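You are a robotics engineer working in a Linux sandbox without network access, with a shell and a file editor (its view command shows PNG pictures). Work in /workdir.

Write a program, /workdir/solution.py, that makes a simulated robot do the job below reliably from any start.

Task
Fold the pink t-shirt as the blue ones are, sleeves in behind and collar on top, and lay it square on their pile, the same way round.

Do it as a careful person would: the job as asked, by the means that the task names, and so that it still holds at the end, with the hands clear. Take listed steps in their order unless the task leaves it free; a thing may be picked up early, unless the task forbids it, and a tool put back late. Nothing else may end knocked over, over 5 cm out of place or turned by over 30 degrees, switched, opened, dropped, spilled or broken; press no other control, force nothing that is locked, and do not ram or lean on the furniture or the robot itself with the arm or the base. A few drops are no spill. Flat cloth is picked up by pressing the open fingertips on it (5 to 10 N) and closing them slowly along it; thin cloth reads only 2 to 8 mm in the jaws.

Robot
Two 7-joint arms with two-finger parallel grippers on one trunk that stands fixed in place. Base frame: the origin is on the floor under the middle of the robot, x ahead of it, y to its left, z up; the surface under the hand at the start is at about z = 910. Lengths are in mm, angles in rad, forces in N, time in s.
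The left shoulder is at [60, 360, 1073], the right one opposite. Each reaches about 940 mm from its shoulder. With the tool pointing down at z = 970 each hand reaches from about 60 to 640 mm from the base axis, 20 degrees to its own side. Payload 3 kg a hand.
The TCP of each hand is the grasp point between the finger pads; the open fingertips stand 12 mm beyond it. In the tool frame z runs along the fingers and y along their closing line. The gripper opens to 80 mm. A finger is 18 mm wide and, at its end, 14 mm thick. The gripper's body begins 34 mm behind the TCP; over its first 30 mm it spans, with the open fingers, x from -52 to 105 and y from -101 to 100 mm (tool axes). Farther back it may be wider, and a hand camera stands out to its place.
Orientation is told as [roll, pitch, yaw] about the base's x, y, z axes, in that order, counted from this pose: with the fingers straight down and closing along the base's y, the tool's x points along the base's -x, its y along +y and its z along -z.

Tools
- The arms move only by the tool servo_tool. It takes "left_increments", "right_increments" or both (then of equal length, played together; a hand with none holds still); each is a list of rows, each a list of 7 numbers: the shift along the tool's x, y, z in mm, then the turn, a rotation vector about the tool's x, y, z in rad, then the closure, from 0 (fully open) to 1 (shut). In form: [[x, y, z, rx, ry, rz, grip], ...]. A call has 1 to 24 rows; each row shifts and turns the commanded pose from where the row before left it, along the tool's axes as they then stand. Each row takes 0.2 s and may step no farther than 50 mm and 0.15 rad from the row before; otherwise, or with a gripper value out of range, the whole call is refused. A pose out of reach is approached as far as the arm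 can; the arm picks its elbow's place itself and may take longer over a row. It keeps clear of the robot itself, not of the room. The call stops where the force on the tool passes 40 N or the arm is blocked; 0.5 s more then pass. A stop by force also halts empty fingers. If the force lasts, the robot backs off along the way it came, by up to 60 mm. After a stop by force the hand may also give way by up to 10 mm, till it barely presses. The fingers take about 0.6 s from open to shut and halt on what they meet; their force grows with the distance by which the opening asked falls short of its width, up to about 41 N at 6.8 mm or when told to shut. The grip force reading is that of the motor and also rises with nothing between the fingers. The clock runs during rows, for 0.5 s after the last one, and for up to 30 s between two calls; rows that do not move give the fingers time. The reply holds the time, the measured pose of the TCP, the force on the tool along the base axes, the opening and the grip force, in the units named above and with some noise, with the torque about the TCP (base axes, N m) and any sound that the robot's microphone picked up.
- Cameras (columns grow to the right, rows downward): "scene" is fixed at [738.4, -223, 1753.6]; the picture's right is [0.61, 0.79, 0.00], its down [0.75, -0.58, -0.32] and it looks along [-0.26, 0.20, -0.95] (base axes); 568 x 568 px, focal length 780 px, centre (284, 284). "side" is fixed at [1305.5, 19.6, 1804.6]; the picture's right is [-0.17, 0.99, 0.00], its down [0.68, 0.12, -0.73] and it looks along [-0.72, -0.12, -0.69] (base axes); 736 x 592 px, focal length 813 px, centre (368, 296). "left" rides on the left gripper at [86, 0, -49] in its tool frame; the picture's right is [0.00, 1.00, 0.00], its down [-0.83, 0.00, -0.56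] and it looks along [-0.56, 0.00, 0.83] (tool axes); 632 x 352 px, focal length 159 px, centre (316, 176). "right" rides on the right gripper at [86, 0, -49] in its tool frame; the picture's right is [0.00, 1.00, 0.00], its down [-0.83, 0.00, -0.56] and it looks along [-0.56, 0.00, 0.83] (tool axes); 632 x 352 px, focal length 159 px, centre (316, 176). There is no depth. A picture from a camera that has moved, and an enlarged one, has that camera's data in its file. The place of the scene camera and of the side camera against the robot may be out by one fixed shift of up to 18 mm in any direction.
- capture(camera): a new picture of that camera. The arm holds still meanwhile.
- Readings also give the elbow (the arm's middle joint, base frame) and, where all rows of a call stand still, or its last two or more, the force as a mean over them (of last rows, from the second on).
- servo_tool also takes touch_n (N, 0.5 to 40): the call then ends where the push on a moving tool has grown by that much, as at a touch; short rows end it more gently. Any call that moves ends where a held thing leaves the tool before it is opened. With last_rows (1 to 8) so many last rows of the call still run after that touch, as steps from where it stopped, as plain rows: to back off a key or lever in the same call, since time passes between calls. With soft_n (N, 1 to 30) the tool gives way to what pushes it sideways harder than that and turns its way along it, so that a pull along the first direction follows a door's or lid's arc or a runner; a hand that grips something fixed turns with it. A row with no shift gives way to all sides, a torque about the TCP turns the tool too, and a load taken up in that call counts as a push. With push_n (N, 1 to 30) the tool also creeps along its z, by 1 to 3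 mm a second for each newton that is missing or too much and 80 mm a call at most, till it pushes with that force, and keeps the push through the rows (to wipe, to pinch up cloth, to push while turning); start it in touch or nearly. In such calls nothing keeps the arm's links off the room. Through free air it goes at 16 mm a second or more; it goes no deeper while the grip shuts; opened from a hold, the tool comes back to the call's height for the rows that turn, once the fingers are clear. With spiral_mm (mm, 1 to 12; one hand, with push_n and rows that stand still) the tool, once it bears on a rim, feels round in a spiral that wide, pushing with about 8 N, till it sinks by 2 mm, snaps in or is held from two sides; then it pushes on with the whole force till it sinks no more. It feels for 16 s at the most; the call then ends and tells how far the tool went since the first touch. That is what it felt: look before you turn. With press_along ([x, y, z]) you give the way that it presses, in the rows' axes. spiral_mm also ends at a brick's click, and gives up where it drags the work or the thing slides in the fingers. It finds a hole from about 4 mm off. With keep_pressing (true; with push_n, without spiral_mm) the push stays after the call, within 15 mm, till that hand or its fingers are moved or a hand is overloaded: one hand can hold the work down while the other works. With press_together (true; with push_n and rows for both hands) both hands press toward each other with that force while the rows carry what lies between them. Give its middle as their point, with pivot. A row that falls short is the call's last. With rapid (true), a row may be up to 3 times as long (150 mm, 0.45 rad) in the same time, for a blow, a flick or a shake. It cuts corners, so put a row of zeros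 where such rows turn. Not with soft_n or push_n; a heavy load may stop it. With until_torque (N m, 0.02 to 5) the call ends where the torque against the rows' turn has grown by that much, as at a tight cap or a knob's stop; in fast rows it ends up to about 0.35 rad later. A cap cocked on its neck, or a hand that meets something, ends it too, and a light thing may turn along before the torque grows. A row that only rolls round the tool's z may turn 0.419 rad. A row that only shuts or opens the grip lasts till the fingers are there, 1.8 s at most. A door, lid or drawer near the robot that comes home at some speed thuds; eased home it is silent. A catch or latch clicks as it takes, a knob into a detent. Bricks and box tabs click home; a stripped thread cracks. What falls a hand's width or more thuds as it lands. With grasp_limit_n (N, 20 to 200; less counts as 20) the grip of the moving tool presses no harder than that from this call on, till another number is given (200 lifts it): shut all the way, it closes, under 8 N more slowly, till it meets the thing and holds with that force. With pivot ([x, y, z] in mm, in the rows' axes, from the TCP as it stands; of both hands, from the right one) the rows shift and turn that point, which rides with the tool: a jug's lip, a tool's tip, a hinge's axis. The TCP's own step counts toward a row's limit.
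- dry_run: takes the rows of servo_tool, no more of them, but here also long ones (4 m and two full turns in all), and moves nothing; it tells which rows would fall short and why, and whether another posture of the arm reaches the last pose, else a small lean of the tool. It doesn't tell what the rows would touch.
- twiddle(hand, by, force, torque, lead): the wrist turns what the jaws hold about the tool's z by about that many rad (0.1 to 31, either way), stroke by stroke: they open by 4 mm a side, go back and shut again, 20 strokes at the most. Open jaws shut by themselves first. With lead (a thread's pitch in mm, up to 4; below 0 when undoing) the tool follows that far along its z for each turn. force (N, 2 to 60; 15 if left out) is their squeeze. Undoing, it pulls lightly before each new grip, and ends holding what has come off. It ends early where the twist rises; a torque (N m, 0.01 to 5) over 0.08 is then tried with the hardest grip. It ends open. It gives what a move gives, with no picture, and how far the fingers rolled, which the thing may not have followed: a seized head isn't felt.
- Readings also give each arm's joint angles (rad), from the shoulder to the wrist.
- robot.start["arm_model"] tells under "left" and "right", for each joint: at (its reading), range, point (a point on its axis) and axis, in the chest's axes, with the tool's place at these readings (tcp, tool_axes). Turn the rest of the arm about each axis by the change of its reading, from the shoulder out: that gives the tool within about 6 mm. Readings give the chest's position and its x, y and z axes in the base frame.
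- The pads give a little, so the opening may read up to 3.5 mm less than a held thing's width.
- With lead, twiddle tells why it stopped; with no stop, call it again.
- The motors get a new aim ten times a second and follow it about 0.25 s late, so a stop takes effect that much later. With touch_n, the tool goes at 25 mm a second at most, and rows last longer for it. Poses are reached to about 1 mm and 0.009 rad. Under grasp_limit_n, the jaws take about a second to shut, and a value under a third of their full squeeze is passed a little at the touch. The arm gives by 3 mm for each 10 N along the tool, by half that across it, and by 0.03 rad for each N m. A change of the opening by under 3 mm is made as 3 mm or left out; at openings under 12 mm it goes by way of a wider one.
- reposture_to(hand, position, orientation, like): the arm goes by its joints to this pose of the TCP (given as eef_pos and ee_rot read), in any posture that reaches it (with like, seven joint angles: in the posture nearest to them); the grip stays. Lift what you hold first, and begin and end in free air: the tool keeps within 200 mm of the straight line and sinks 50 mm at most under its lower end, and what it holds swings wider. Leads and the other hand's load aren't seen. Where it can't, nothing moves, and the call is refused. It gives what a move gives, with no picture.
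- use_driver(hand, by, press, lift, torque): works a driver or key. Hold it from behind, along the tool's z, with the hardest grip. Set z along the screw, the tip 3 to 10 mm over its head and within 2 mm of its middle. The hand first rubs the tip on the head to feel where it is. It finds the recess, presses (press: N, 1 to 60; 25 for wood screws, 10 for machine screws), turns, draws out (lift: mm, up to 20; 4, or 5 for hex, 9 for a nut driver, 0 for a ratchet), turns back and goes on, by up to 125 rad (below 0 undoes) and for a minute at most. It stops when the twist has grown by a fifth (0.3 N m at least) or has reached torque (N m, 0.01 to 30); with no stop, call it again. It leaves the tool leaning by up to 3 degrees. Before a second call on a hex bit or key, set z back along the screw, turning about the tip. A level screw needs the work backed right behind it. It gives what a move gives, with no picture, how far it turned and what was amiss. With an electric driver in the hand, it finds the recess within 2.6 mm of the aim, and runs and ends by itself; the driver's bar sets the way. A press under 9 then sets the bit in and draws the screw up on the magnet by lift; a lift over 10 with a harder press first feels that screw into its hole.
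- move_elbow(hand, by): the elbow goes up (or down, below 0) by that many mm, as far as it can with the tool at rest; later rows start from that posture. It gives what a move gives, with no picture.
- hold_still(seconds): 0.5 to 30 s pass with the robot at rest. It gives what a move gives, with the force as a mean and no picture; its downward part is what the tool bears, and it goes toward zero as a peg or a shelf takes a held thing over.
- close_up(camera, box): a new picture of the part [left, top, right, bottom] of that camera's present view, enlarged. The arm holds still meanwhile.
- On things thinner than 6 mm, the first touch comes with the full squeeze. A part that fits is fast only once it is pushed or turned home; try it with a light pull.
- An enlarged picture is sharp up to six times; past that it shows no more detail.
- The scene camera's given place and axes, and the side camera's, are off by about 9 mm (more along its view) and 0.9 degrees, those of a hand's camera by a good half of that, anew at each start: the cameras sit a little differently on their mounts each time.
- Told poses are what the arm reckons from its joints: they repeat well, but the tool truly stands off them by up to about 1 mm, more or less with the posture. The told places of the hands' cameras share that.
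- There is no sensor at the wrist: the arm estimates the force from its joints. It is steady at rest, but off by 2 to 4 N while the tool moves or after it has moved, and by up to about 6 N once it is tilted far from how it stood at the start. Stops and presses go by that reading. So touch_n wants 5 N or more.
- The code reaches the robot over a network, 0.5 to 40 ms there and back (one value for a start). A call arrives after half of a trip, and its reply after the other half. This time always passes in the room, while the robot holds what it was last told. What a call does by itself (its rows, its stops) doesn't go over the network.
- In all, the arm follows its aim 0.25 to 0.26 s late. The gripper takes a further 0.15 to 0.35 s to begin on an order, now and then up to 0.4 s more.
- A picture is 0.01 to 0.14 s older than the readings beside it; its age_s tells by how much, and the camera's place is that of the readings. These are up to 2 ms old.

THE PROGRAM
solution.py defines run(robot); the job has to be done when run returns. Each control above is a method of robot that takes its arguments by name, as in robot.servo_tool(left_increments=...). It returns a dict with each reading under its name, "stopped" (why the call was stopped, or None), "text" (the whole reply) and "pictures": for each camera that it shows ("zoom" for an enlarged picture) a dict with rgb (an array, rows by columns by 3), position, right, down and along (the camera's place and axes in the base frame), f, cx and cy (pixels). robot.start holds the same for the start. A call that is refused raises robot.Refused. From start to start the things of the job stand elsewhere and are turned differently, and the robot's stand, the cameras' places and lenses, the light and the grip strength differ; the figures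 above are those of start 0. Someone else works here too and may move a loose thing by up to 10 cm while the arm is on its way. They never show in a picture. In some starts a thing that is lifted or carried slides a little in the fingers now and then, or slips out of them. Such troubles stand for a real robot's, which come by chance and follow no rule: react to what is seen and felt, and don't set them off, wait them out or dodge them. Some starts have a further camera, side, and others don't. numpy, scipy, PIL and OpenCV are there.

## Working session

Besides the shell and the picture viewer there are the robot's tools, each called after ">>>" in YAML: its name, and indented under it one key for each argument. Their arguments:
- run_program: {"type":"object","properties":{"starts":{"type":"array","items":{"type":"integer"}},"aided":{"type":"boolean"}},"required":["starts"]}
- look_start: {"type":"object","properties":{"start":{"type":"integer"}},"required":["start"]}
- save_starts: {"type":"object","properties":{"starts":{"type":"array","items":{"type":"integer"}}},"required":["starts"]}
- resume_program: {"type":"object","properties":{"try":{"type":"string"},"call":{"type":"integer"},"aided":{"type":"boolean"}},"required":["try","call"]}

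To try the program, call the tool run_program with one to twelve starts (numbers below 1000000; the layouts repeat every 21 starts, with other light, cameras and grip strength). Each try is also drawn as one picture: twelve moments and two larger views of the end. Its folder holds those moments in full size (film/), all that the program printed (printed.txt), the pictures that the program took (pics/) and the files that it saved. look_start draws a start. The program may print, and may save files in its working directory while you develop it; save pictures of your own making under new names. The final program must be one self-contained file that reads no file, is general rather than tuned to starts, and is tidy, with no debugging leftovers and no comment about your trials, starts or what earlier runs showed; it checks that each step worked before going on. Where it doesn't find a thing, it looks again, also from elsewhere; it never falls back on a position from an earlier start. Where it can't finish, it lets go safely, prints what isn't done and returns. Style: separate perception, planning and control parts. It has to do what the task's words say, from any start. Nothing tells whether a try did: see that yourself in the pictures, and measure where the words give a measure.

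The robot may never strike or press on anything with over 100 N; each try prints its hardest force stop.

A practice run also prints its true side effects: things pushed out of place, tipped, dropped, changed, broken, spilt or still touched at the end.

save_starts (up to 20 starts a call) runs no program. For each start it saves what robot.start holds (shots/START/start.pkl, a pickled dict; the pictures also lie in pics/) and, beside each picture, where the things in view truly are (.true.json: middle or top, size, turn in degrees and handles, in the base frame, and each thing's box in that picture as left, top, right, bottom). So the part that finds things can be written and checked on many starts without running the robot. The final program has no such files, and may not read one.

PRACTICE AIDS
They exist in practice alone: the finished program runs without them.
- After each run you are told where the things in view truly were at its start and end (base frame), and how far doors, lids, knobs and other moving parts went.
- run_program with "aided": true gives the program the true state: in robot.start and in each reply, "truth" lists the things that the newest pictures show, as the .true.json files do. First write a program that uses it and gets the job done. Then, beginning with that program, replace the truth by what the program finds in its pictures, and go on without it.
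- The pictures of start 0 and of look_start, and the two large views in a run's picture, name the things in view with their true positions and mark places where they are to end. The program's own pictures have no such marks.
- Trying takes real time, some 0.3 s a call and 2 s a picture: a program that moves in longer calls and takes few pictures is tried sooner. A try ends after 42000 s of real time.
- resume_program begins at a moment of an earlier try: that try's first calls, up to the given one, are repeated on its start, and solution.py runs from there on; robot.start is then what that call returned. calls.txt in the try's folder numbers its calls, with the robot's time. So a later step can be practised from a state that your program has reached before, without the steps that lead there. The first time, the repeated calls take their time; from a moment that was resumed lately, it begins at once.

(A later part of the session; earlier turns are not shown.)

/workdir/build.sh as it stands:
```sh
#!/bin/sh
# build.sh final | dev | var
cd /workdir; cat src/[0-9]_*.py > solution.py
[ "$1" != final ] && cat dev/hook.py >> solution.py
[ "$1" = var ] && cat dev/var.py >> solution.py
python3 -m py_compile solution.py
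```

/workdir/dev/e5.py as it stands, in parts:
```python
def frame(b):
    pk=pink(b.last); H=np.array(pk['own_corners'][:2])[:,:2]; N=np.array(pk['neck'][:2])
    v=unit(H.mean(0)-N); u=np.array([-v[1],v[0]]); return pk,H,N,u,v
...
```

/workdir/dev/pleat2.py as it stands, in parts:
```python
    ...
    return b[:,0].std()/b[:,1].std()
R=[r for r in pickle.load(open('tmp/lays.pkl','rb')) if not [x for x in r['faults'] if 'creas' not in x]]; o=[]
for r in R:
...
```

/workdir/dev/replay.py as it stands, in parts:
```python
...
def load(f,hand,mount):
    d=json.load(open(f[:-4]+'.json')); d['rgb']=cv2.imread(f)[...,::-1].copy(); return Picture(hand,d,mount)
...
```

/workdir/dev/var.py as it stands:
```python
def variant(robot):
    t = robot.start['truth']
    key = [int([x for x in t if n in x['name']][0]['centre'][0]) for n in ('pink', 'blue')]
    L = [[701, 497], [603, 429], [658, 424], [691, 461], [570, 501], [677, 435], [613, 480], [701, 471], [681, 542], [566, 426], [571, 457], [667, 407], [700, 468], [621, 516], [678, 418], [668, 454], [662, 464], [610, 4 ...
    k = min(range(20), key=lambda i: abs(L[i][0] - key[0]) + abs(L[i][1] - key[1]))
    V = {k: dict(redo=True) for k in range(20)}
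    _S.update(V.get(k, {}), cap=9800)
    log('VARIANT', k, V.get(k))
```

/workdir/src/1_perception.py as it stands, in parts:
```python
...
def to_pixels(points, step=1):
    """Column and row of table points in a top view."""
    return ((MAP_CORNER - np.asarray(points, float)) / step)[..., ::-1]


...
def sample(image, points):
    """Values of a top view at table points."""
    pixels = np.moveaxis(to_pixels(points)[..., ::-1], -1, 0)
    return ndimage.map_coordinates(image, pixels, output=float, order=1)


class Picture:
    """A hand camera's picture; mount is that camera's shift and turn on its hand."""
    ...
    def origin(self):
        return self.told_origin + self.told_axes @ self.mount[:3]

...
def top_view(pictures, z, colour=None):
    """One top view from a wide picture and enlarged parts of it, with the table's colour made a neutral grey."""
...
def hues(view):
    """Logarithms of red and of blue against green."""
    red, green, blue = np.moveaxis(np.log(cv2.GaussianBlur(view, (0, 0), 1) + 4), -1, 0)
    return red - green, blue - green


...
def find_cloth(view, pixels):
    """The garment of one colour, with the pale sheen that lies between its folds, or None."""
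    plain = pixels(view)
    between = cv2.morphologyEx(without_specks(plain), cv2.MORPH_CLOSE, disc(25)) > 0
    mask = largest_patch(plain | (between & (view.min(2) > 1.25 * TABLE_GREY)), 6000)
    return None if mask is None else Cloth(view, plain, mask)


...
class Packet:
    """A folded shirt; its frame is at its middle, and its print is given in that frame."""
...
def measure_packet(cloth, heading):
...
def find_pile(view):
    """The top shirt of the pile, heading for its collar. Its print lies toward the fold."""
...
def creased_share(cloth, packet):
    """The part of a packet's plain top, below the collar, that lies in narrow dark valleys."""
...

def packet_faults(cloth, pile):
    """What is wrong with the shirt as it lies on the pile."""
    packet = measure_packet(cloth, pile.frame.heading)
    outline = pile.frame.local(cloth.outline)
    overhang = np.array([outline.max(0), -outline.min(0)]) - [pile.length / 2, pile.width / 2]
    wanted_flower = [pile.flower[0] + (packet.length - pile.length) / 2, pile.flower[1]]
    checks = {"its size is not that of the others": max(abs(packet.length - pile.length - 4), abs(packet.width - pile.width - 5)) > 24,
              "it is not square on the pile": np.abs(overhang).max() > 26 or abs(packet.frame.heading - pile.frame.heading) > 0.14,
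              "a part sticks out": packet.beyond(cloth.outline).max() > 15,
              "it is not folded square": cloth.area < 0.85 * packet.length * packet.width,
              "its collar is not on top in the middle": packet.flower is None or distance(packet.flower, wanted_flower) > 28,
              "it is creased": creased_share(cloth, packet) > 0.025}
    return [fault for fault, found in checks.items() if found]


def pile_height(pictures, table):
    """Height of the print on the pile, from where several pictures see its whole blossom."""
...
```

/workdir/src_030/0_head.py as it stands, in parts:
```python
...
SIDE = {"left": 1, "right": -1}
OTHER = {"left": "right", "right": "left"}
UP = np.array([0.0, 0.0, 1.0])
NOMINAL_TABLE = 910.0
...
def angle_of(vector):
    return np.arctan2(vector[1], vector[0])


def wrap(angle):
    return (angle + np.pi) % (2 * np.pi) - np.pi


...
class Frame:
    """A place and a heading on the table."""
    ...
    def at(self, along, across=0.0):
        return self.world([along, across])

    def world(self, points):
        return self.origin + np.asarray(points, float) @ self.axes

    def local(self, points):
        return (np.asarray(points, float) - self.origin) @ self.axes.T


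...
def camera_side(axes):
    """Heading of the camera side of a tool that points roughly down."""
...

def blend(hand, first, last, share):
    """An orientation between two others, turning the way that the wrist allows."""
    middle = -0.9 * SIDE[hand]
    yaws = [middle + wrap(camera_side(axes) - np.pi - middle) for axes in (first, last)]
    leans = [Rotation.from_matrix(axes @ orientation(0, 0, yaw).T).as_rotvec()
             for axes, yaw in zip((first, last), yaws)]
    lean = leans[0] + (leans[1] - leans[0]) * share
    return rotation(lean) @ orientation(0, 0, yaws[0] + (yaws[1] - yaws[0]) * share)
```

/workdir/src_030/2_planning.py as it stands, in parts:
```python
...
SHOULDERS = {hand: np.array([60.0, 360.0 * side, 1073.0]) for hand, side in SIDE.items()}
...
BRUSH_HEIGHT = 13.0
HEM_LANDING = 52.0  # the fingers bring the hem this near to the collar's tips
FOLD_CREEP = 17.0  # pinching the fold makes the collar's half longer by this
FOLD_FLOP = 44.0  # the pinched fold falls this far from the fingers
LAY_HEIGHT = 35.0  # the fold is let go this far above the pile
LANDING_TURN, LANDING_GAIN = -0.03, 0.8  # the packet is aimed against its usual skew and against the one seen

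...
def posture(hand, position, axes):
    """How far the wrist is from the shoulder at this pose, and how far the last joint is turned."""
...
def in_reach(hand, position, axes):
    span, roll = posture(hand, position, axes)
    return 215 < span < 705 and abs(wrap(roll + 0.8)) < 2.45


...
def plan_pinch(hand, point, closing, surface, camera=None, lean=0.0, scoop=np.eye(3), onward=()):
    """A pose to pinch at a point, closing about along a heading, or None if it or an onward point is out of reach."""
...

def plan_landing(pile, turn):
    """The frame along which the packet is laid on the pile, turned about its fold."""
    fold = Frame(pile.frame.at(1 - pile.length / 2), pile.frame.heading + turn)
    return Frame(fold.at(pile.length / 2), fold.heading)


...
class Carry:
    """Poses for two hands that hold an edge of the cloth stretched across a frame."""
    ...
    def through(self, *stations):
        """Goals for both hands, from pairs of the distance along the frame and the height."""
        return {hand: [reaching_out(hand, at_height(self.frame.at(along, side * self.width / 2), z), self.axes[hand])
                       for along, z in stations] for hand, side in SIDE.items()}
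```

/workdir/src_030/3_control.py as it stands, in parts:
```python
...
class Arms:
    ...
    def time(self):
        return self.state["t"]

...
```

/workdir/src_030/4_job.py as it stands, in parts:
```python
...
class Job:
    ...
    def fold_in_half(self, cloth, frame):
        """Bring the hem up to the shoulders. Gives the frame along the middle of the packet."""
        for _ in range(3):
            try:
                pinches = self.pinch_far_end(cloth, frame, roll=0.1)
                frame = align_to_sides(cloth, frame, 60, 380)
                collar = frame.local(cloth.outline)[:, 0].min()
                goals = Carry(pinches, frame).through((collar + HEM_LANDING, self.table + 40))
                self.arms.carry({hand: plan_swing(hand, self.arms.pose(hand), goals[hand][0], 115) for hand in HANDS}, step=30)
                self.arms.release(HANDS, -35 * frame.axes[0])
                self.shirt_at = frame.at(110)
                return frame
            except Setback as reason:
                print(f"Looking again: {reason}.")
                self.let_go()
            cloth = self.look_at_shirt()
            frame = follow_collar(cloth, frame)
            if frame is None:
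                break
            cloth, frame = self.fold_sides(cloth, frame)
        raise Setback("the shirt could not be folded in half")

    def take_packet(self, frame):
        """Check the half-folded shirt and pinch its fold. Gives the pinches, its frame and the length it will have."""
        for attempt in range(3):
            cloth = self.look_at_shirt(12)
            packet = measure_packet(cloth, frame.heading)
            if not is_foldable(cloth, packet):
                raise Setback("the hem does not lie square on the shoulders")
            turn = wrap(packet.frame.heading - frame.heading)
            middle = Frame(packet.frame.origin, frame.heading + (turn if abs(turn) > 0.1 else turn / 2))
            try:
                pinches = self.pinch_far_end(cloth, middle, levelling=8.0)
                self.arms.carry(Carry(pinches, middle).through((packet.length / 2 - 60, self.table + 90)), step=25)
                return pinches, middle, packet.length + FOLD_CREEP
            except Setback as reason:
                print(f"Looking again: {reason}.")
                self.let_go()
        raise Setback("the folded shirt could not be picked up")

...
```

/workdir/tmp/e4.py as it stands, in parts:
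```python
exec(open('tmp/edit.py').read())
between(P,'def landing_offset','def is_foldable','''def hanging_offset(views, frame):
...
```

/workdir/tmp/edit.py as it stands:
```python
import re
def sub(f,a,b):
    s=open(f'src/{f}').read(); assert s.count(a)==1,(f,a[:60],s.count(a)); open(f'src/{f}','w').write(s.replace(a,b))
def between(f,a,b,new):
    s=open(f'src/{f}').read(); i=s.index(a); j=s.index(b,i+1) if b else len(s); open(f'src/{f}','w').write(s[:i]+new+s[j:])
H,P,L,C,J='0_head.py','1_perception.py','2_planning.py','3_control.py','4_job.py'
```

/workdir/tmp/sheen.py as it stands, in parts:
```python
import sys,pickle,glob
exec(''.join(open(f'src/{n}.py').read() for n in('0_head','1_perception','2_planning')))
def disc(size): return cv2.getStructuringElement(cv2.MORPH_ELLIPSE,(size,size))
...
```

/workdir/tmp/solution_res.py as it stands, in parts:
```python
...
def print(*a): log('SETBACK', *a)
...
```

View /workdir/tmp/a.png

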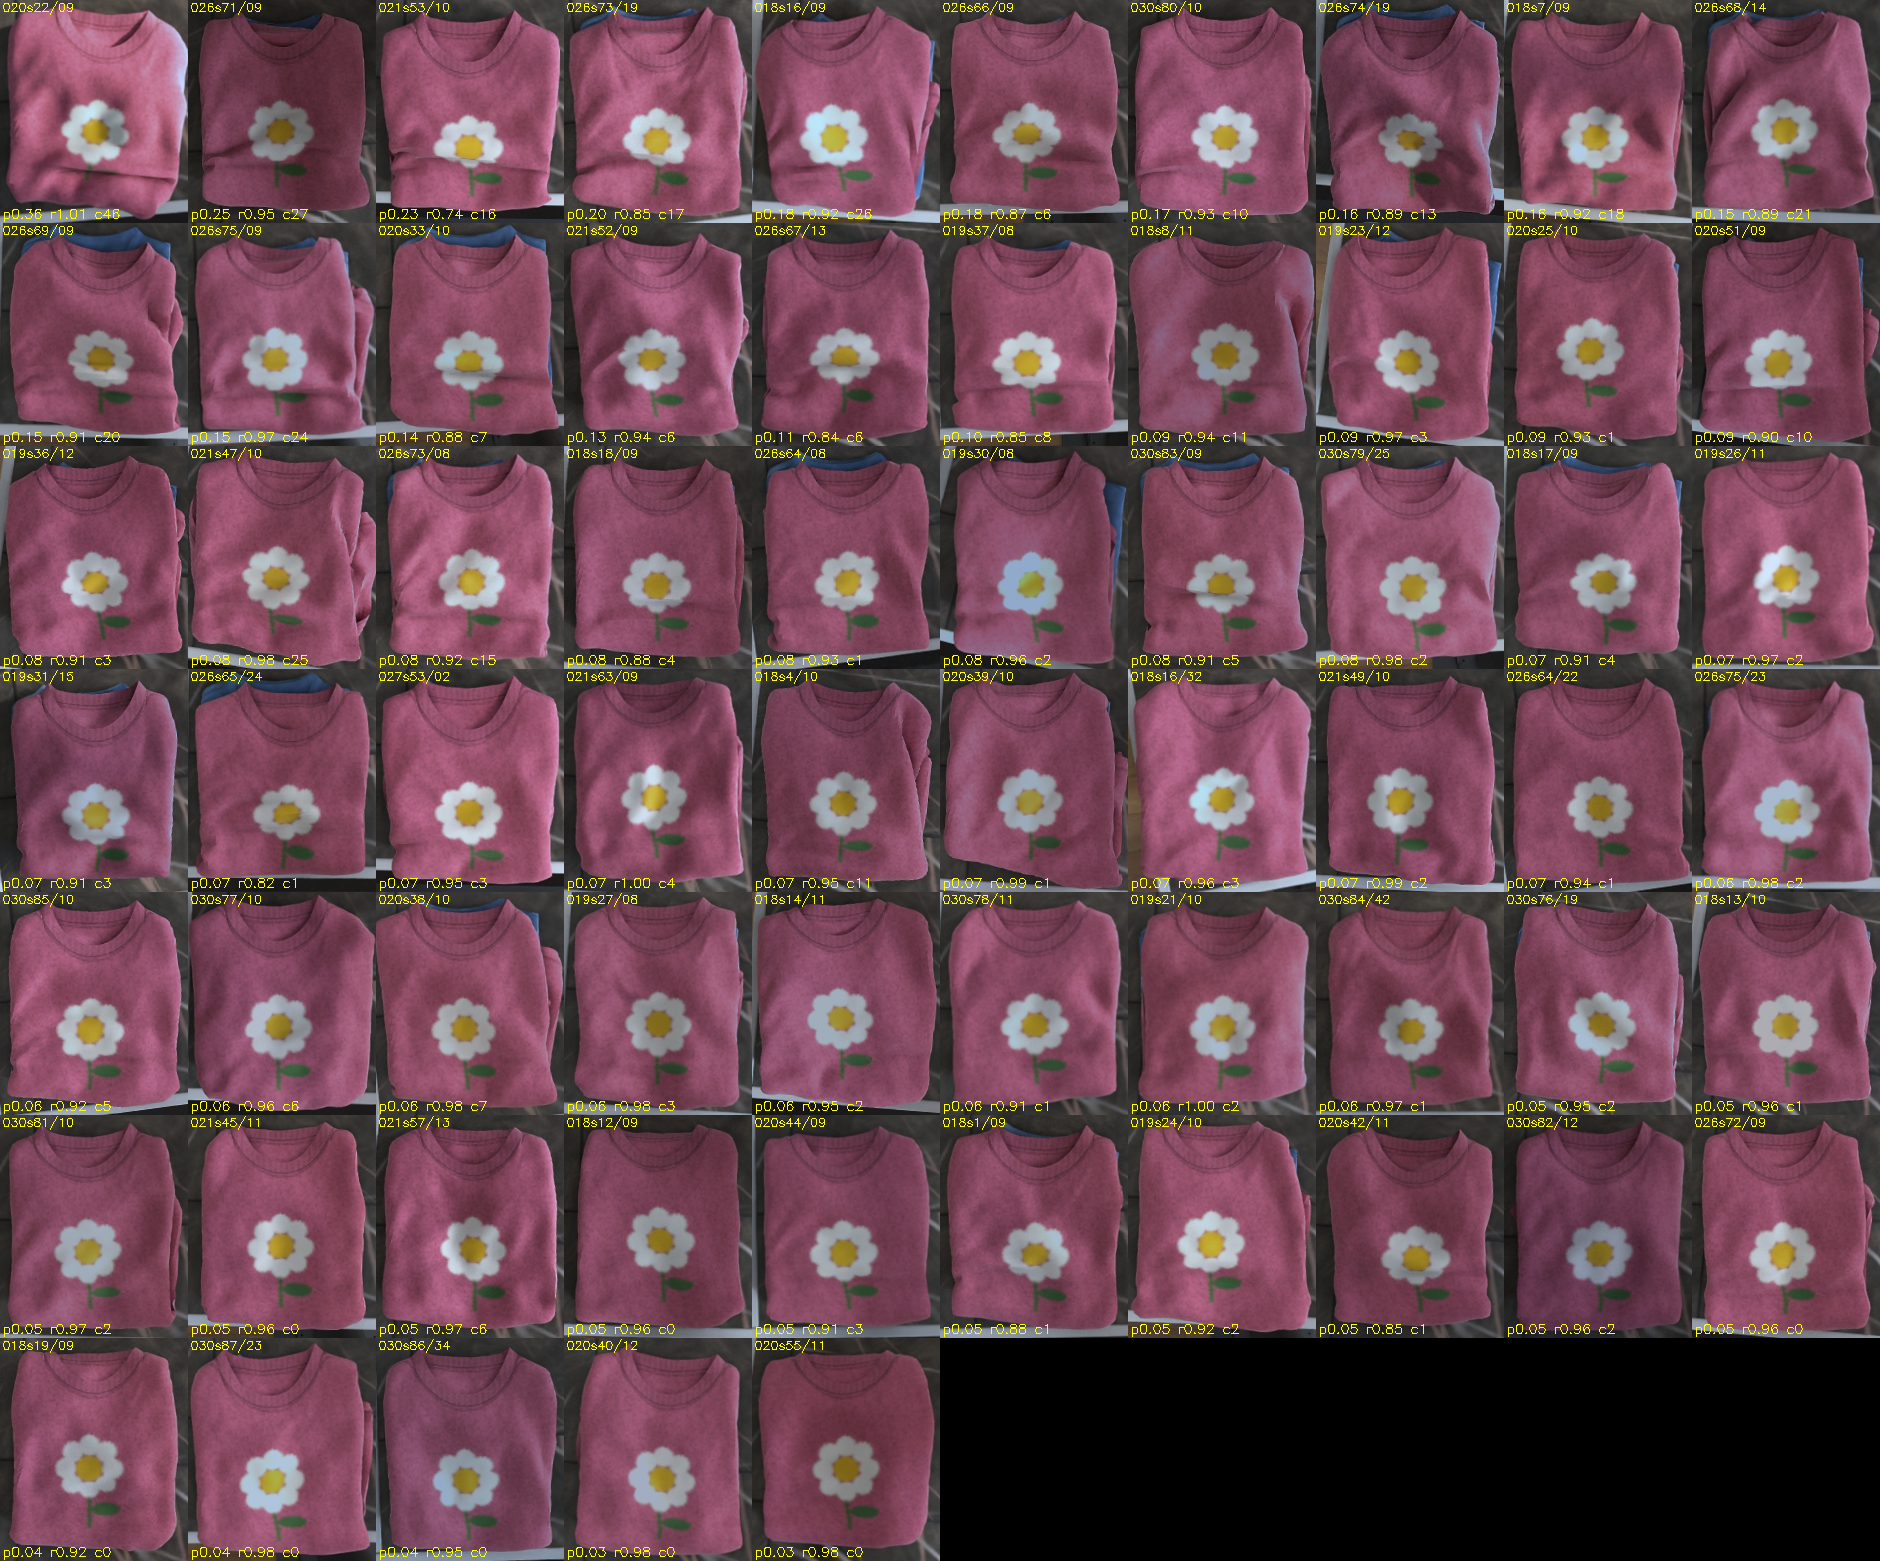

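```bash
cd /workdir && cat > tmp/e1.py <<'EOF'
exec(open('tmp/edit.py').read())
sub(P,'''def packet_faults(cloth, pile):''','''def pleat_strength(cloth, packet):
    """How marked the worst pleat across a packet is: by the step in its shading, and by how it shortens the blossom."""
    grid = packet.frame.world(np.dstack(np.meshgrid(np.arange(-packet.length / 2, packet.length / 2 - 85),
                                                    np.arange(-packet.width / 2, packet.width / 2), indexing="ij")))
    red, blue = hues(cloth.view)
    petals = (cloth.mask > 0) & ~cloth.plain & (np.abs(red) < 0.2) & (blue > -0.12)
    even = ndimage.minimum_filter(cloth.plain & (cloth.depth > 6), 11) | ndimage.minimum_filter(petals, 9)
    shade = sample(cv2.GaussianBlur(np.log(cloth.view[..., 0] + 10), (0, 0), 1.2), grid)
    step = (shade[4:] - shade[:-4]) * sample(even.astype(np.uint8), grid[2:-2])
    lines = [cv2.line(np.zeros((41, 41)), (0, 20 - rise), (40, 20 + rise), 1) for rise in range(-12, 13, 2)]
    sharpness = max(np.abs(cv2.filter2D(step, -1, line / line.sum())).max() for line in lines)
    blossom = packet.frame.local(cloth.blossom())
    return sharpness + (0.96 - blossom[:, 0].std() / blossom[:, 1].std() if len(blossom) else 0.0)


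def packet_faults(cloth, pile):''')
EOF
python3 tmp/e1.py
cat > dev/pleat3.py <<'EOF'
import sys,pickle,time
exec(''.join(open(f'src/{n}.py').read() for n in('0_head','1_perception')))
R=[r for r in pickle.load(open('tmp/lays.pkl','rb')) if not [x for x in r['faults'] if 'creas' not in x]]; o=[]
for r in R:
    im=cv2.imread(r['file']); c=find_cloth(im[...,::-1].astype('f4'),pink_pixels); k=measure_packet(c,r['pile'][1]); t=time.time(); r['p']=pleat_strength(c,k); t=time.time()-t
    U,V=np.meshgrid(np.arange(108,-108,-.92),np.arange(128,-128,-.92)); P=to_pixels(k.frame.world(np.dstack([V,U]))).astype('f4'); w=cv2.remap(im,P[...,0],P[...,1],1)
    cv2.putText(w,r['name'],(2,11),0,.4,(0,255,255)); cv2.putText(w,f"p{r['p']:.2f} c{r['cr']*1000:.0f}",(2,272),0,.45,(0,255,255)); o.append((-r['p'],len(o),w))
print(t)
o=[x[2] for x in sorted(o)][:40]; cols=8; o+=[o[0]*0]*(-len(o)%cols); cv2.imwrite('tmp/a.png',np.vstack([np.hstack(o[k:k+cols]) for k in range(0,len(o),cols)]))
EOF
python3 dev/pleat3.py
```

```text
0.1589052677154541
```

View /workdir/tmp/a.png

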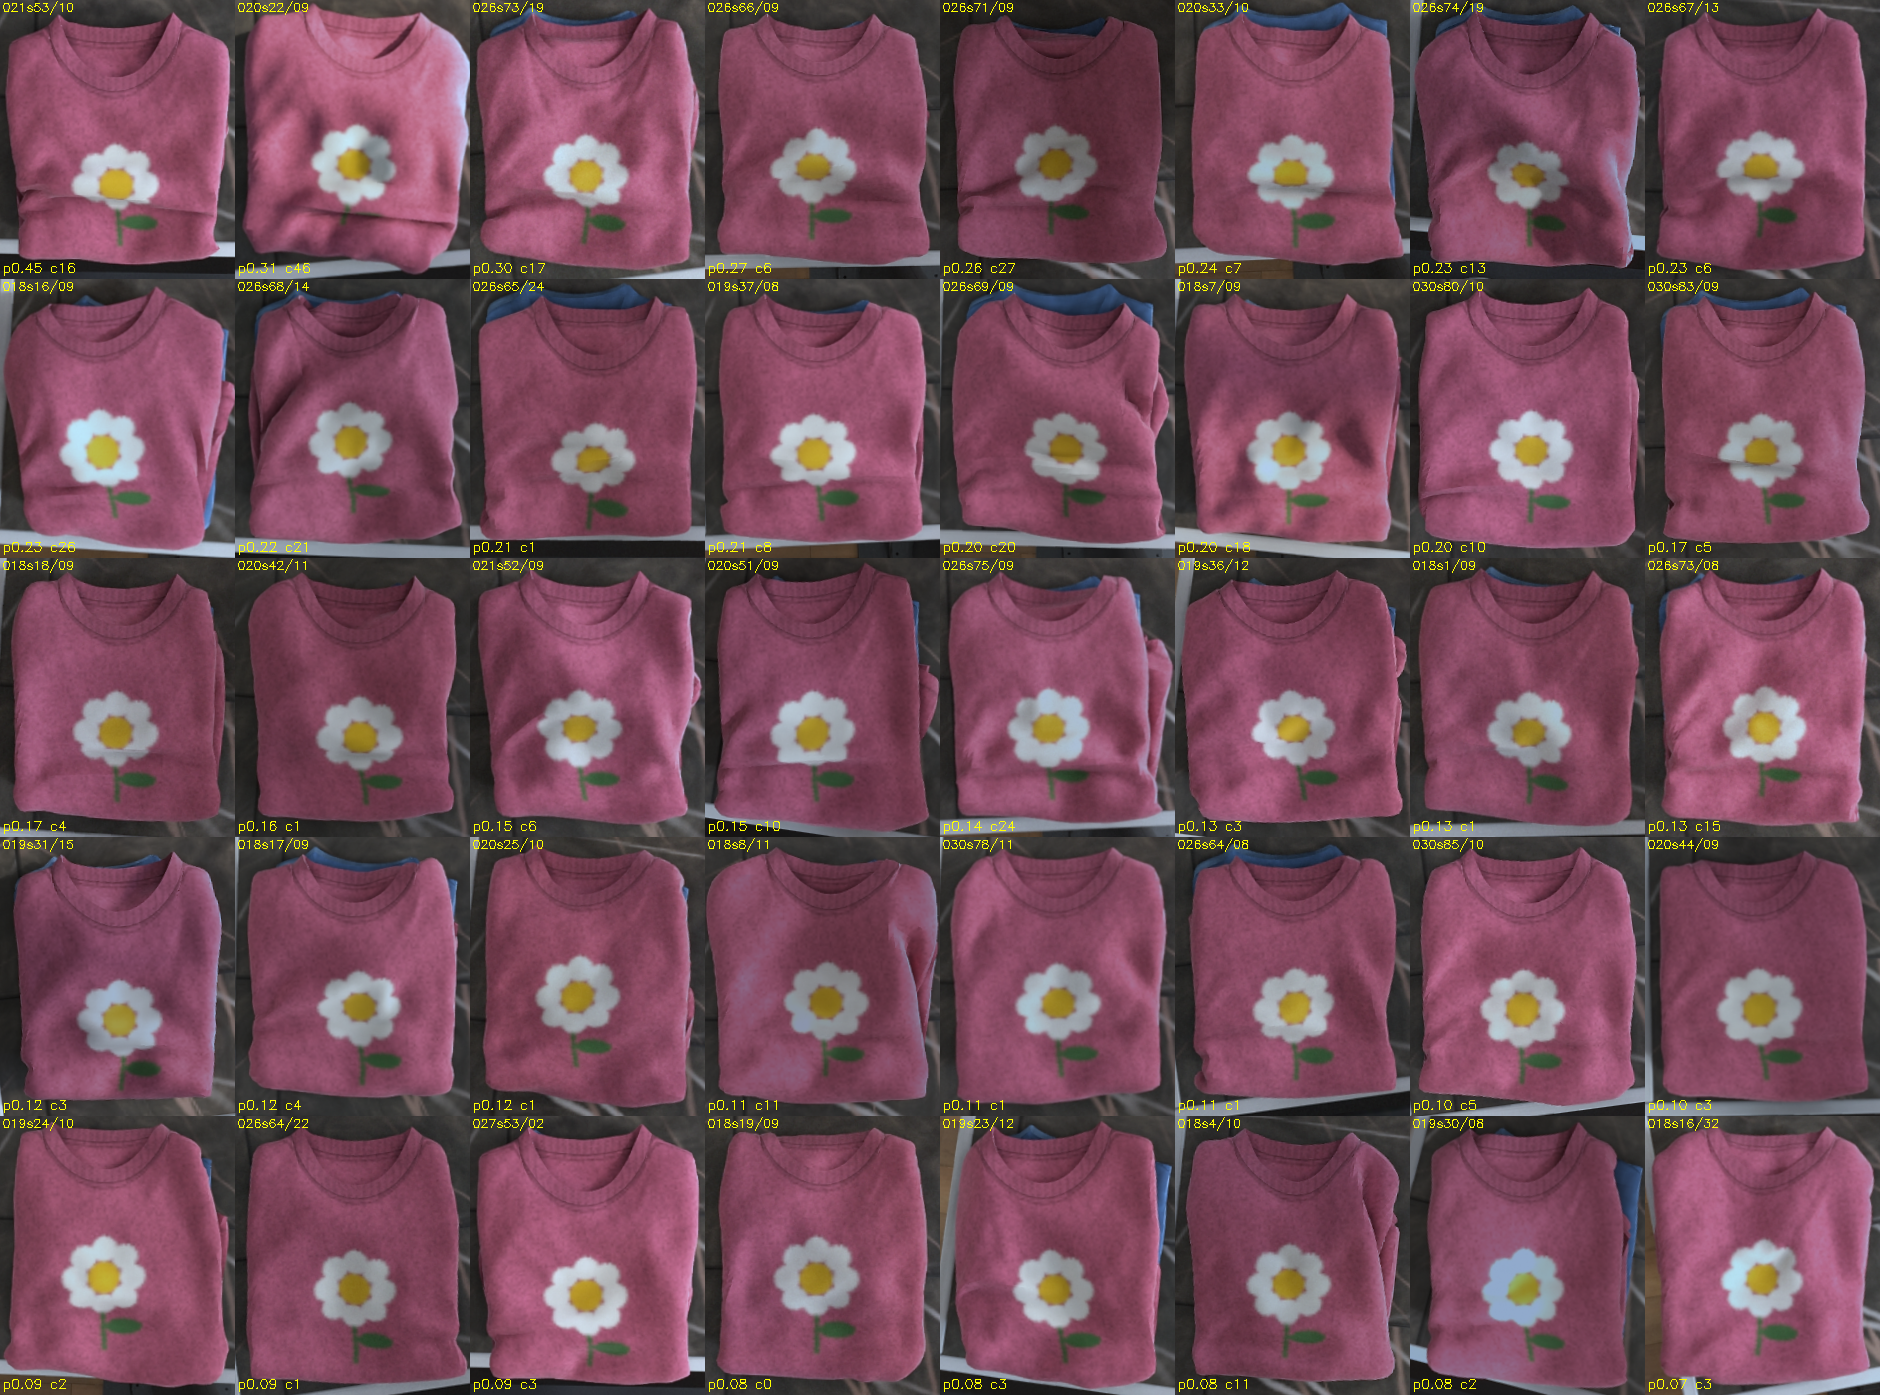

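```bash
cd /workdir && cat > tmp/e2.py <<'EOF'
exec(open('tmp/edit.py').read())
sub(P,'''"it is creased": creased_share(cloth, packet) > 0.025}''','''"it is creased": creased_share(cloth, packet) > 0.025 or pleat_strength(cloth, packet) > 0.21}''')
sub(H,'''def blend(hand, first, last, share):
    """An orientation between two others, turning the way that the wrist allows."""
    middle = -0.9 * SIDE[hand]
    yaws = [middle + wrap(camera_side(axes) - np.pi - middle) for axes in (first, last)]
''','''def wrist_yaw(hand, axes):
    """A tool's yaw, counted the way that the wrist turns to get there."""
    return MIDDLE_YAW[hand] + wrap(camera_side(axes) - np.pi - MIDDLE_YAW[hand])


def blend(hand, first, last, share):
    """An orientation between two others, turning the way that the wrist allows."""
    yaws = [wrist_yaw(hand, axes) for axes in (first, last)]
''')
sub(H,'''UP = np.array''','''MIDDLE_YAW = {"left": -0.9, "right": 0.9}
UP = np.array''')
sub(L,'''    return 215 < span < 705 and abs(wrap(roll + 0.8)) < 2.45
''','''    winding = wrist_yaw(hand, axes) - MIDDLE_YAW[hand] - angle_of(position - SHOULDERS[hand])
    return 215 < span < 705 and abs(wrap(roll + 0.8)) < 2.45 and abs(winding) < np.pi
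''')
sub(L,'''HEM_LANDING = 52.0  # the fingers bring the hem this near to the collar's tips
FOLD_CREEP = 17.0  # pinching the fold makes the collar's half longer by this
''','''HEM_LANDING = 52.0  # the fingers bring the hem this near to the collar's tips
HEM_SHIFT = 3.0  # and this far to the left, as it tends to hang to the right
PACKET_LENGTH = 240.0  # the usual length of the collar's half
FOLD_CREEP = 17.0  # pinching the fold makes that half longer than it looked by this
''')
sub(L,'''def plan_landing(pile, turn):''','''def hanging_length(packet):
    """The length that a packet will have on the pile. Its outline on the table tells that only in part."""
    return PACKET_LENGTH + 0.35 * (packet.length + FOLD_CREEP - PACKET_LENGTH)


def plan_landing(pile, turn):''')
sub(J,'''packet.length + FOLD_CREEP''','''hanging_length(packet)''')
sub(J,'''                goals = Carry(pinches, frame).through((collar + HEM_LANDING, self.table + 40))
''','''                goals = Carry(pinches, Frame(frame.at(collar, HEM_SHIFT), frame.heading)).through((HEM_LANDING, self.table + 40))
''')
EOF
python3 tmp/e2.py; ./build.sh final; python3 dev/mock.py 019_start27 1,2,3,4,5,6,7,8 ""; cat tmp/reg.py
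```

```text
 rows 478 out of reach [('right', (np.int64(750), np.int64(-150), np.int64(1000)), 705)]
import sys,pickle,glob
from multiprocessing import Pool
def env(d):
    g={'__name__':'m'+d}; import types; m=types.ModuleType('m'+d); sys.modules['m'+d]=m; exec(''.join(open(f'{d}/{n}.py').read() for n in('0_head','1_perception','2_planning')),m.__dict__); return m
A,B=env('src_030'),env('src')
import cv2,numpy as np
def desc(m,c):
    col=m.find_collar(c); return dict(collar=bool(col),open=bool(col and m.has_open_shoulders(c,col)),hem=bool(m.find_hem(c)),flat=bool(c.area>90000 and m.ShirtFit(c).is_flat),flower=c.flower() is not None),(c.point(m.rank_corners(c)[0]) if len(c.corners) else np.zeros(2))
def one(f):
    cv2.setNumThreads(1); v=cv2.imread(f)[...,::-1].astype('f4'); a,b=A.find_cloth(v,A.pink_pixels),B.find_cloth(v,B.pink_pixels)
    if a is None: return f,0,''
    n=int((a.mask!=b.mask).sum())
    if n<25: return f,n,''
    (da,pa),(db,pb)=desc(A,a),desc(B,b); d=[f'{k}:{da[k]}->{db[k]}' for k in da if da[k]!=db[k]]
    if a.area<36000 and np.linalg.norm(pa-pb)>15: d.append(f'corner {pa.round()}->{pb.round()}')
    return f,n,' '.join(d)
if __name__=='__main__':
    fs=sorted(f for r in sys.argv[1:] for f in glob.glob(f'runs/{r}_start*/top_*.png')); N=[]
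    for f,n,d in Pool(2).imap(one,fs,8):
        N.append(n)
        if d or n>2500: print(f[5:],n,d,flush=True)
    print(len(N),np.percentile(N,[50,90,99,100]))
```

```bash
cd /workdir && cat > tmp/reg2.py <<'EOF'
import sys,types,itertools,numpy as np
def env(d):
    m=types.ModuleType('m'+d); sys.modules['m'+d]=m; exec(''.join(open(f'{d}/{n}.py').read() for n in('0_head','1_perception','2_planning')),m.__dict__); return m
A,B=env('src_030'),env('src')
rng=np.random.default_rng(0); n=0; ch=[]; lost=[]
for _ in range(700):
    h=('left','right')[rng.integers(2)]; p=np.array([rng.uniform(330,800),rng.uniform(-500,300)]); c=rng.uniform(-np.pi,np.pi); cam=None if rng.random()<.5 else rng.uniform(-np.pi,np.pi)
    a,b=[m.plan_pinch(h,p,c,910,cam) for m in (A,B)]
    if a is None: continue
    n+=1
    if b is None: lost.append((h,p.round(),round(c,2),cam,round(A.camera_side(a.axes),2)))
    elif np.abs(a.axes-b.axes).max()>1e-6: ch.append((h,p.round(),round(c,2),cam and round(cam,2),round(A.camera_side(a.axes),2),round(A.camera_side(b.axes),2),round(A.posture(h,a.position,a.axes)[1],2),round(A.posture(h,b.position,b.axes)[1],2)))
print(n,len(ch),len(lost))
for x in ch[:40]: print(*x)
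for x in lost[:20]: print('lost',*x)
EOF
time python3 tmp/reg2.py
```

```text
602 7 1
right [351. 148.] 2.56 -0.03 0.99 0.74 -3.08 -2.83
left [ 354. -322.] -2.62 None -1.05 2.09 -3.03 0.12
right [417. 209.] 2.49 2.42 0.92 0.67 -3.05 -2.8
left [ 486. -293.] -2.53 None -0.96 -0.71 -3.11 -2.86
left [ 515. -405.] -2.63 None -1.06 -0.81 3.11 -2.84
right [414. 205.] 2.72 2.44 0.9 -2.24 -3.03 0.11
left [ 375. -383.] 0.44 None -1.13 2.01 -3.1 0.04
lost left [ 387. -460.] 0.9 None -0.92
real	0m16.367s
user	0m12.489s
sys	0m0.149s
```

```bash
cd /workdir && for s in 76 77 79 84 86 87; do tail -n 1 runs/030_start$s/calls.txt | cut -c1-120; done; sed -i 's/^LAST_ATTEMPT, TIME_LIMIT = 1100.0, 1400.0/LAST_ATTEMPT, TIME_LIMIT = 1300.0, 1600.0/' src/4_job.py; ./build.sh final; diff tmp/solution_030.py solution.py; python3 -m pyflakes solution.py 2>&1 | head
```

```text
286 477.9 s servo_tool
153 238.9 s servo_tool
395 649.8 s servo_tool
660 993.5 s servo_tool
513 806.1 s servo_tool
363 557.3 s servo_tool
23a24
> MIDDLE_YAW = {"left": -0.9, "right": 0.9}
127a129,133
> def wrist_yaw(hand, axes):
>     """A tool's yaw, counted the way that the wrist turns to get there."""
>     return MIDDLE_YAW[hand] + wrap(camera_side(axes) - np.pi - MIDDLE_YAW[hand])
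> 
> 
130,131c136
<     middle = -0.9 * SIDE[hand]
<     yaws = [middle + wrap(camera_side(axes) - np.pi - middle) for axes in (first, last)]
---
>     yaws = [wrist_yaw(hand, axes) for axes in (first, last)]
289a295,302
> def disc(size):
>     return cv2.getStructuringElement(cv2.MORPH_ELLIPSE, (size, size))
> 
> 
> def without_specks(mask):
>     return cv2.morphologyEx(mask.astype(np.uint8), cv2.MORPH_OPEN, np.ones((3, 3)))
> 
> 
292c305
<     mask = cv2.morphologyEx(mask.astype(np.uint8), cv2.MORPH_OPEN, np.ones((3, 3)))
---
>     mask = without_specks(mask)
350,351c363,364
<     def flower(self, least_area=2000):
<         """Where the white blossom of the print shows, or None."""
---
>     def blossom(self):
>         """The table points at which the white blossom of the print shows."""
353c366
<         pale = largest_patch(inside & ~self.plain & (level > 1.2 * np.median(level[inside & self.plain])), least_area)
---
>         pale = largest_patch(inside & ~self.plain & (level > 1.2 * np.median(level[inside & self.plain])), 1000)
355,357c368,374
<             return None
<         blossom = np.argwhere(cv2.morphologyEx(pale, cv2.MORPH_OPEN, cv2.getStructuringElement(cv2.MORPH_ELLIPSE, (25, 25))))
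<         return to_table(blossom.mean(0)[::-1]) if len(blossom) > least_area else None
---
>             return np.zeros((0, 2))
>         return to_table(np.argwhere(cv2.morphologyEx(pale, cv2.MORPH_OPEN, disc(25)))[:, ::-1])
> 
>     def flower(self, least_area=2000):
>         """The middle of the blossom, or None if too little of it shows."""
>         blossom = self.blossom()
>         return blossom.mean(0) if len(blossom) > least_area else None
376a394
>     """The garment of one colour, with the pale sheen that lies between its folds, or None."""
378c396,397
<     mask = largest_patch(plain, 6000)
---
>     between = cv2.morphologyEx(without_specks(plain), cv2.MORPH_CLOSE, disc(25)) > 0
>     mask = largest_patch(plain | (between & (view.min(2) > 1.25 * TABLE_GREY)), 6000)
620a640,654
> def pleat_strength(cloth, packet):
>     """How marked the worst pleat across a packet is: by the step in its shading, and by how it shortens the blossom."""
>     grid = packet.frame.world(np.dstack(np.meshgrid(np.arange(-packet.length / 2, packet.length / 2 - 85),
>                                                     np.arange(-packet.width / 2, packet.width / 2), indexing="ij")))
>     red, blue = hues(cloth.view)
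>     petals = (cloth.mask > 0) & ~cloth.plain & (np.abs(red) < 0.2) & (blue > -0.12)
>     even = ndimage.minimum_filter(cloth.plain & (cloth.depth > 6), 11) | ndimage.minimum_filter(petals, 9)
>     shade = sample(cv2.GaussianBlur(np.log(cloth.view[..., 0] + 10), (0, 0), 1.2), grid)
>     step = (shade[4:] - shade[:-4]) * sample(even.astype(np.uint8), grid[2:-2])
>     lines = [cv2.line(np.zeros((41, 41)), (0, 20 - rise), (40, 20 + rise), 1) for rise in range(-12, 13, 2)]
>     sharpness = max(np.abs(cv2.filter2D(step, -1, line / line.sum())).max() for line in lines)
>     blossom = packet.frame.local(cloth.blossom())
>     return sharpness + (0.96 - blossom[:, 0].std() / blossom[:, 1].std() if len(blossom) else 0.0)
> 
> 
632c666
<               "it is creased": creased_share(cloth, packet) > 0.025}
---
>               "it is creased": creased_share(cloth, packet) > 0.025 or pleat_strength(cloth, packet) > 0.21}
688c722,724
< FOLD_CREEP = 17.0  # pinching the fold makes the collar's half longer by this
---
> HEM_SHIFT = 3.0  # and this far to the left, as it tends to hang to the right
> PACKET_LENGTH = 240.0  # the usual length of the collar's half
> FOLD_CREEP = 17.0  # pinching the fold makes that half longer than it looked by this
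719c755,756
<     return 215 < span < 705 and abs(wrap(roll + 0.8)) < 2.45
---
>     winding = wrist_yaw(hand, axes) - MIDDLE_YAW[hand] - angle_of(position - SHOULDERS[hand])
>     return 215 < span < 705 and abs(wrap(roll + 0.8)) < 2.45 and abs(winding) < np.pi
899a937,941
> def hanging_length(packet):
>     """The length that a packet will have on the pile. Its outline on the table tells that only in part."""
>     return PACKET_LENGTH + 0.35 * (packet.length + FOLD_CREEP - PACKET_LENGTH)
> 
> 
1162c1204
< LAST_ATTEMPT, TIME_LIMIT = 1100.0, 1400.0  # s; no attempt begins after the first, no spreading step after the second
---
> LAST_ATTEMPT, TIME_LIMIT = 1300.0, 1600.0  # s; no attempt begins after the first, no spreading step after the second
1497c1539
<                 goals = Carry(pinches, frame).through((collar + HEM_LANDING, self.table + 40))
---
>                 goals = Carry(pinches, Frame(frame.at(collar, HEM_SHIFT), frame.heading)).through((HEM_LANDING, self.table + 40))
1524c1566
<                 return pinches, middle, packet.length + FOLD_CREEP
---
>                 return pinches, middle, hanging_length(packet)
python3.13: No module named pyflakes
```

```bash
cd /workdir && cat > tmp/e3.py <<'EOF'
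exec(open('tmp/edit.py').read())
sub(P,'''    grid = packet.frame.world(np.dstack(np.meshgrid(np.arange(-packet.length / 2, packet.length / 2 - 85),
                                                    np.arange(-packet.width / 2, packet.width / 2), indexing="ij")))
''','''    along, across = np.arange(-130, packet.length / 2 - 85), np.arange(-110, 110)
    grid = packet.frame.world(np.dstack(np.meshgrid(along, across, indexing="ij")))
''')
EOF
python3 tmp/e3.py; ./build.sh final; cat dev/replay.py
cat > tmp/reg3.py <<'EOF'
import sys,pickle,glob,warnings
exec(''.join(open(f'src/{n}.py').read() for n in('0_head','1_perception')))
n=0
for f in sorted(glob.glob('runs/030_start8[346]/top_*.png')+glob.glob('runs/030_start80/top_10.png')):
    p=pickle.load(open(f[:-4]+'.pkl','rb')); B=Packet(Frame(*p['pile'][:2]),*p['pile'][2:4],np.array(p['pile'][4]))
    c=find_cloth(cv2.imread(f)[...,::-1].astype('f4'),pink_pixels); F=packet_faults(c,B); n+=1
    if len(F)<2: print(f,F,round(pleat_strength(c,measure_packet(c,B.frame.heading)),3))
print(n)
EOF
python3 tmp/reg3.py
```

```text
"""replay.py RUN: rebuild the top views of an unaided run from its pictures -> runs/.../top_NN.png (+pkl)"""
import sys,pickle,glob,json,os,re
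from multiprocessing import Pool
exec(''.join(open(f'/workdir/src/{n}.py').read() for n in('0_head','1_perception')))
def load(f,hand,mount):
    d=json.load(open(f[:-4]+'.json')); d['rgb']=cv2.imread(f)[...,::-1].copy(); return Picture(hand,d,mount)
def one(d):
    cv2.setNumThreads(1)
    fs=sorted(f for f in glob.glob(d+'/pics/*.png') if re.search('_(left|right|zoom)',f))
    kind=lambda f:f[:-4].split('_')[-1]
    first=[load(f,kind(f),np.zeros(6)) for f in fs[:8]]
    mounts,table=calibrate(first); top=(pile_height(first,table) or table+35)+7
    groups=[]
    for f in fs[8:]:
        if kind(f)=='zoom': groups[-1].append(f)
        else: groups.append([f])
    k=0; pile=None
    for g in [g for g in groups if len(g)>1]:
        hand=kind(g[0]); ps=[load(f,hand,mounts[hand]) for f in g]
        v=top_view(ps,top-13); c=find_cloth(v,pink_pixels)
        cover=np.any([p.from_above(top-13)[1] for p in ps[1:]],0)
        if pile is None or c is None or cover[c.mask>0].mean()<0.97:
            pile=find_pile(v) or pile; continue
        on=c is not None and pile.beyond(c.centre)<0
        v=top_view(ps,top+14 if on else table+5); k+=1
        cv2.imwrite(f'{d}/top_{k:02d}.png',np.clip(v[...,::-1],0,255).astype('u1'))
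        pickle.dump(dict(truth=None,pile=(pile.frame.origin,pile.frame.heading,pile.length,pile.width,pile.flower),call=int(os.path.basename(g[0])[:3]),table=table,top=top,mounts=mounts,on=on),open(f'{d}/top_{k:02d}.pkl','wb'))
    return d,k,round(table,1),round(top,1)
if __name__=='__main__':
    for r in Pool(2).imap(one,sorted(glob.glob(f'runs/{sys.argv[1]}_start*'))): print(*r)
runs/030_start80/top_10.png [] 0.195
runs/030_start83/top_09.png [] 0.173
runs/030_start84/top_09.png ['its collar is not on top in the middle'] 0.023
runs/030_start84/top_10.png ['its collar is not on top in the middle'] 0.018
runs/030_start84/top_42.png [] 0.043
runs/030_start86/top_34.png [] 0.05
86
```

```bash
cd /workdir && cat > tmp/reg4.py <<'EOF'
import sys,types,glob,json,re,numpy as np,cv2
def env(d):
    m=types.ModuleType('m'+d); sys.modules['m'+d]=m; exec(''.join(open(f'{d}/{n}.py').read() for n in('0_head','1_perception')),m.__dict__); return m
A,B=env('src_030'),env('src')
def load(m,f,hand,mount):
    d=json.load(open(f[:-4]+'.json')); d['rgb']=cv2.imread(f)[...,::-1].copy(); return m.Picture(hand,d,mount)
import pickle
for d in sorted(glob.glob('runs/030_start*')+glob.glob('runs/026_start*')):
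    fs=sorted(f for f in glob.glob(d+'/pics/*.png') if re.search('_(left|right|zoom)',f)); kind=lambda f:f[:-4].split('_')[-1]
    p=pickle.load(open(d+'/top_01.pkl','rb')); mounts=p.get('mounts',dict(left=np.zeros(6),right=np.zeros(6))); groups=[]
    for f in fs[8:]:
        if kind(f)=='zoom': groups[-1].append(f)
        else: groups.append([f])
    g=[g for g in groups if len(g)>1][0]; out=[]
    for m in (A,B):
        hand=kind(g[0]); v=m.top_view([load(m,f,hand,mounts[hand]) for f in g],p['top']-13); k=m.find_pile(v)
        h=m.pile_height([load(m,f,kind(f),mounts[kind(f)]) for f in fs[:8]],p['table'])
        out.append(f'{k.frame.origin.round(1)} {k.frame.heading:.3f} {k.length:.0f}x{k.width:.0f} h{h:.0f}')
    print(d[5:],*out,sep=' | ',flush=True)
EOF
python3 tmp/reg4.py
```

```text
026_start64 | [429.8 200.4] -0.106 227x180 h947 | [429.8 200.4] -0.106 227x180 h947
026_start65 | [424.8 167.5] 0.027 227x182 h945 | [424.8 167.5] 0.027 227x182 h945
026_start66 | [460.7 197.5] 0.027 225x180 h946 | [460.7 197.5] 0.027 225x180 h946
026_start67 | [499.8 103.2] 0.043 225x182 h944 | [499.8 103.2] 0.043 225x182 h944
026_start68 | [434.9 192. ] 0.060 226x180 h947 | [434.9 192. ] 0.060 226x180 h947
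026_start69 | [481.2 159.2] 0.022 224x182 h943 | [481.2 159.2] 0.022 224x182 h943
026_start70 | [471.8 148.8] 0.088 226x182 h946 | [471.8 148.8] 0.088 226x182 h946
026_start71 | [539.5 153.8] -0.038 220x180 h947 | [539.5 153.8] -0.038 220x180 h947
026_start72 | [426.8 186.4] 0.145 227x180 h945 | [426.8 186.4] 0.145 227x180 h945
026_start73 | [457.6 301.5] -0.051 226x181 h944 | [457.6 301.5] -0.051 226x181 h944
026_start74 | [408.7 304. ] 0.017 226x179 h946 | [408.6 304. ] 0.017 226x180 h946
026_start75 | [467.8 182.3] 0.013 225x180 h947 | [467.8 182.3] 0.013 225x180 h947
030_start76 | [515.  103.9] 0.119 223x181 h946 | [515.  103.9] 0.119 223x181 h946
030_start77 | [419.  217.4] 0.033 228x179 h945 | [419.  217.4] 0.033 228x179 h945
030_start78 | [454.5 205.8] 0.088 226x180 h946 | [454.5 205.8] 0.088 226x180 h946
030_start79 | [464.9 308.3] -0.011 226x180 h944 | [464.9 308.3] -0.011 226x180 h944
030_start80 | [456.9 253.7] -0.025 225x178 h948 | [456.9 253.7] -0.025 225x178 h948
030_start81 | [534.5 208.5] 0.048 222x180 h944 | [534.5 208.5] 0.048 222x180 h944
030_start82 | [457.7 195.6] 0.041 225x180 h947 | [457.7 195.6] 0.041 225x180 h947
030_start83 | [475.8 103.6] -0.001 224x180 h947 | [475.8 103.6] -0.001 224x180 h947
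030_start84 | [502.2  95.5] 0.150 216x174 h944 | [502.2  95.5] 0.150 216x174 h944
030_start85 | [431.1 199.5] -0.110 226x180 h944 | [431.1 199.5] -0.110 226x180 h944
030_start86 | [425.1 167.8] 0.028 227x182 h945 | [425.1 167.8] 0.028 227x182 h945
030_start87 | [462.2 198.9] 0.028 226x180 h945 | [462.2 198.9] 0.028 226x180 h945
```

```bash
cd /workdir && ./build.sh final && cp solution.py tmp/solution_031.py && cp -r src src_031
```

```text
(no output)
```

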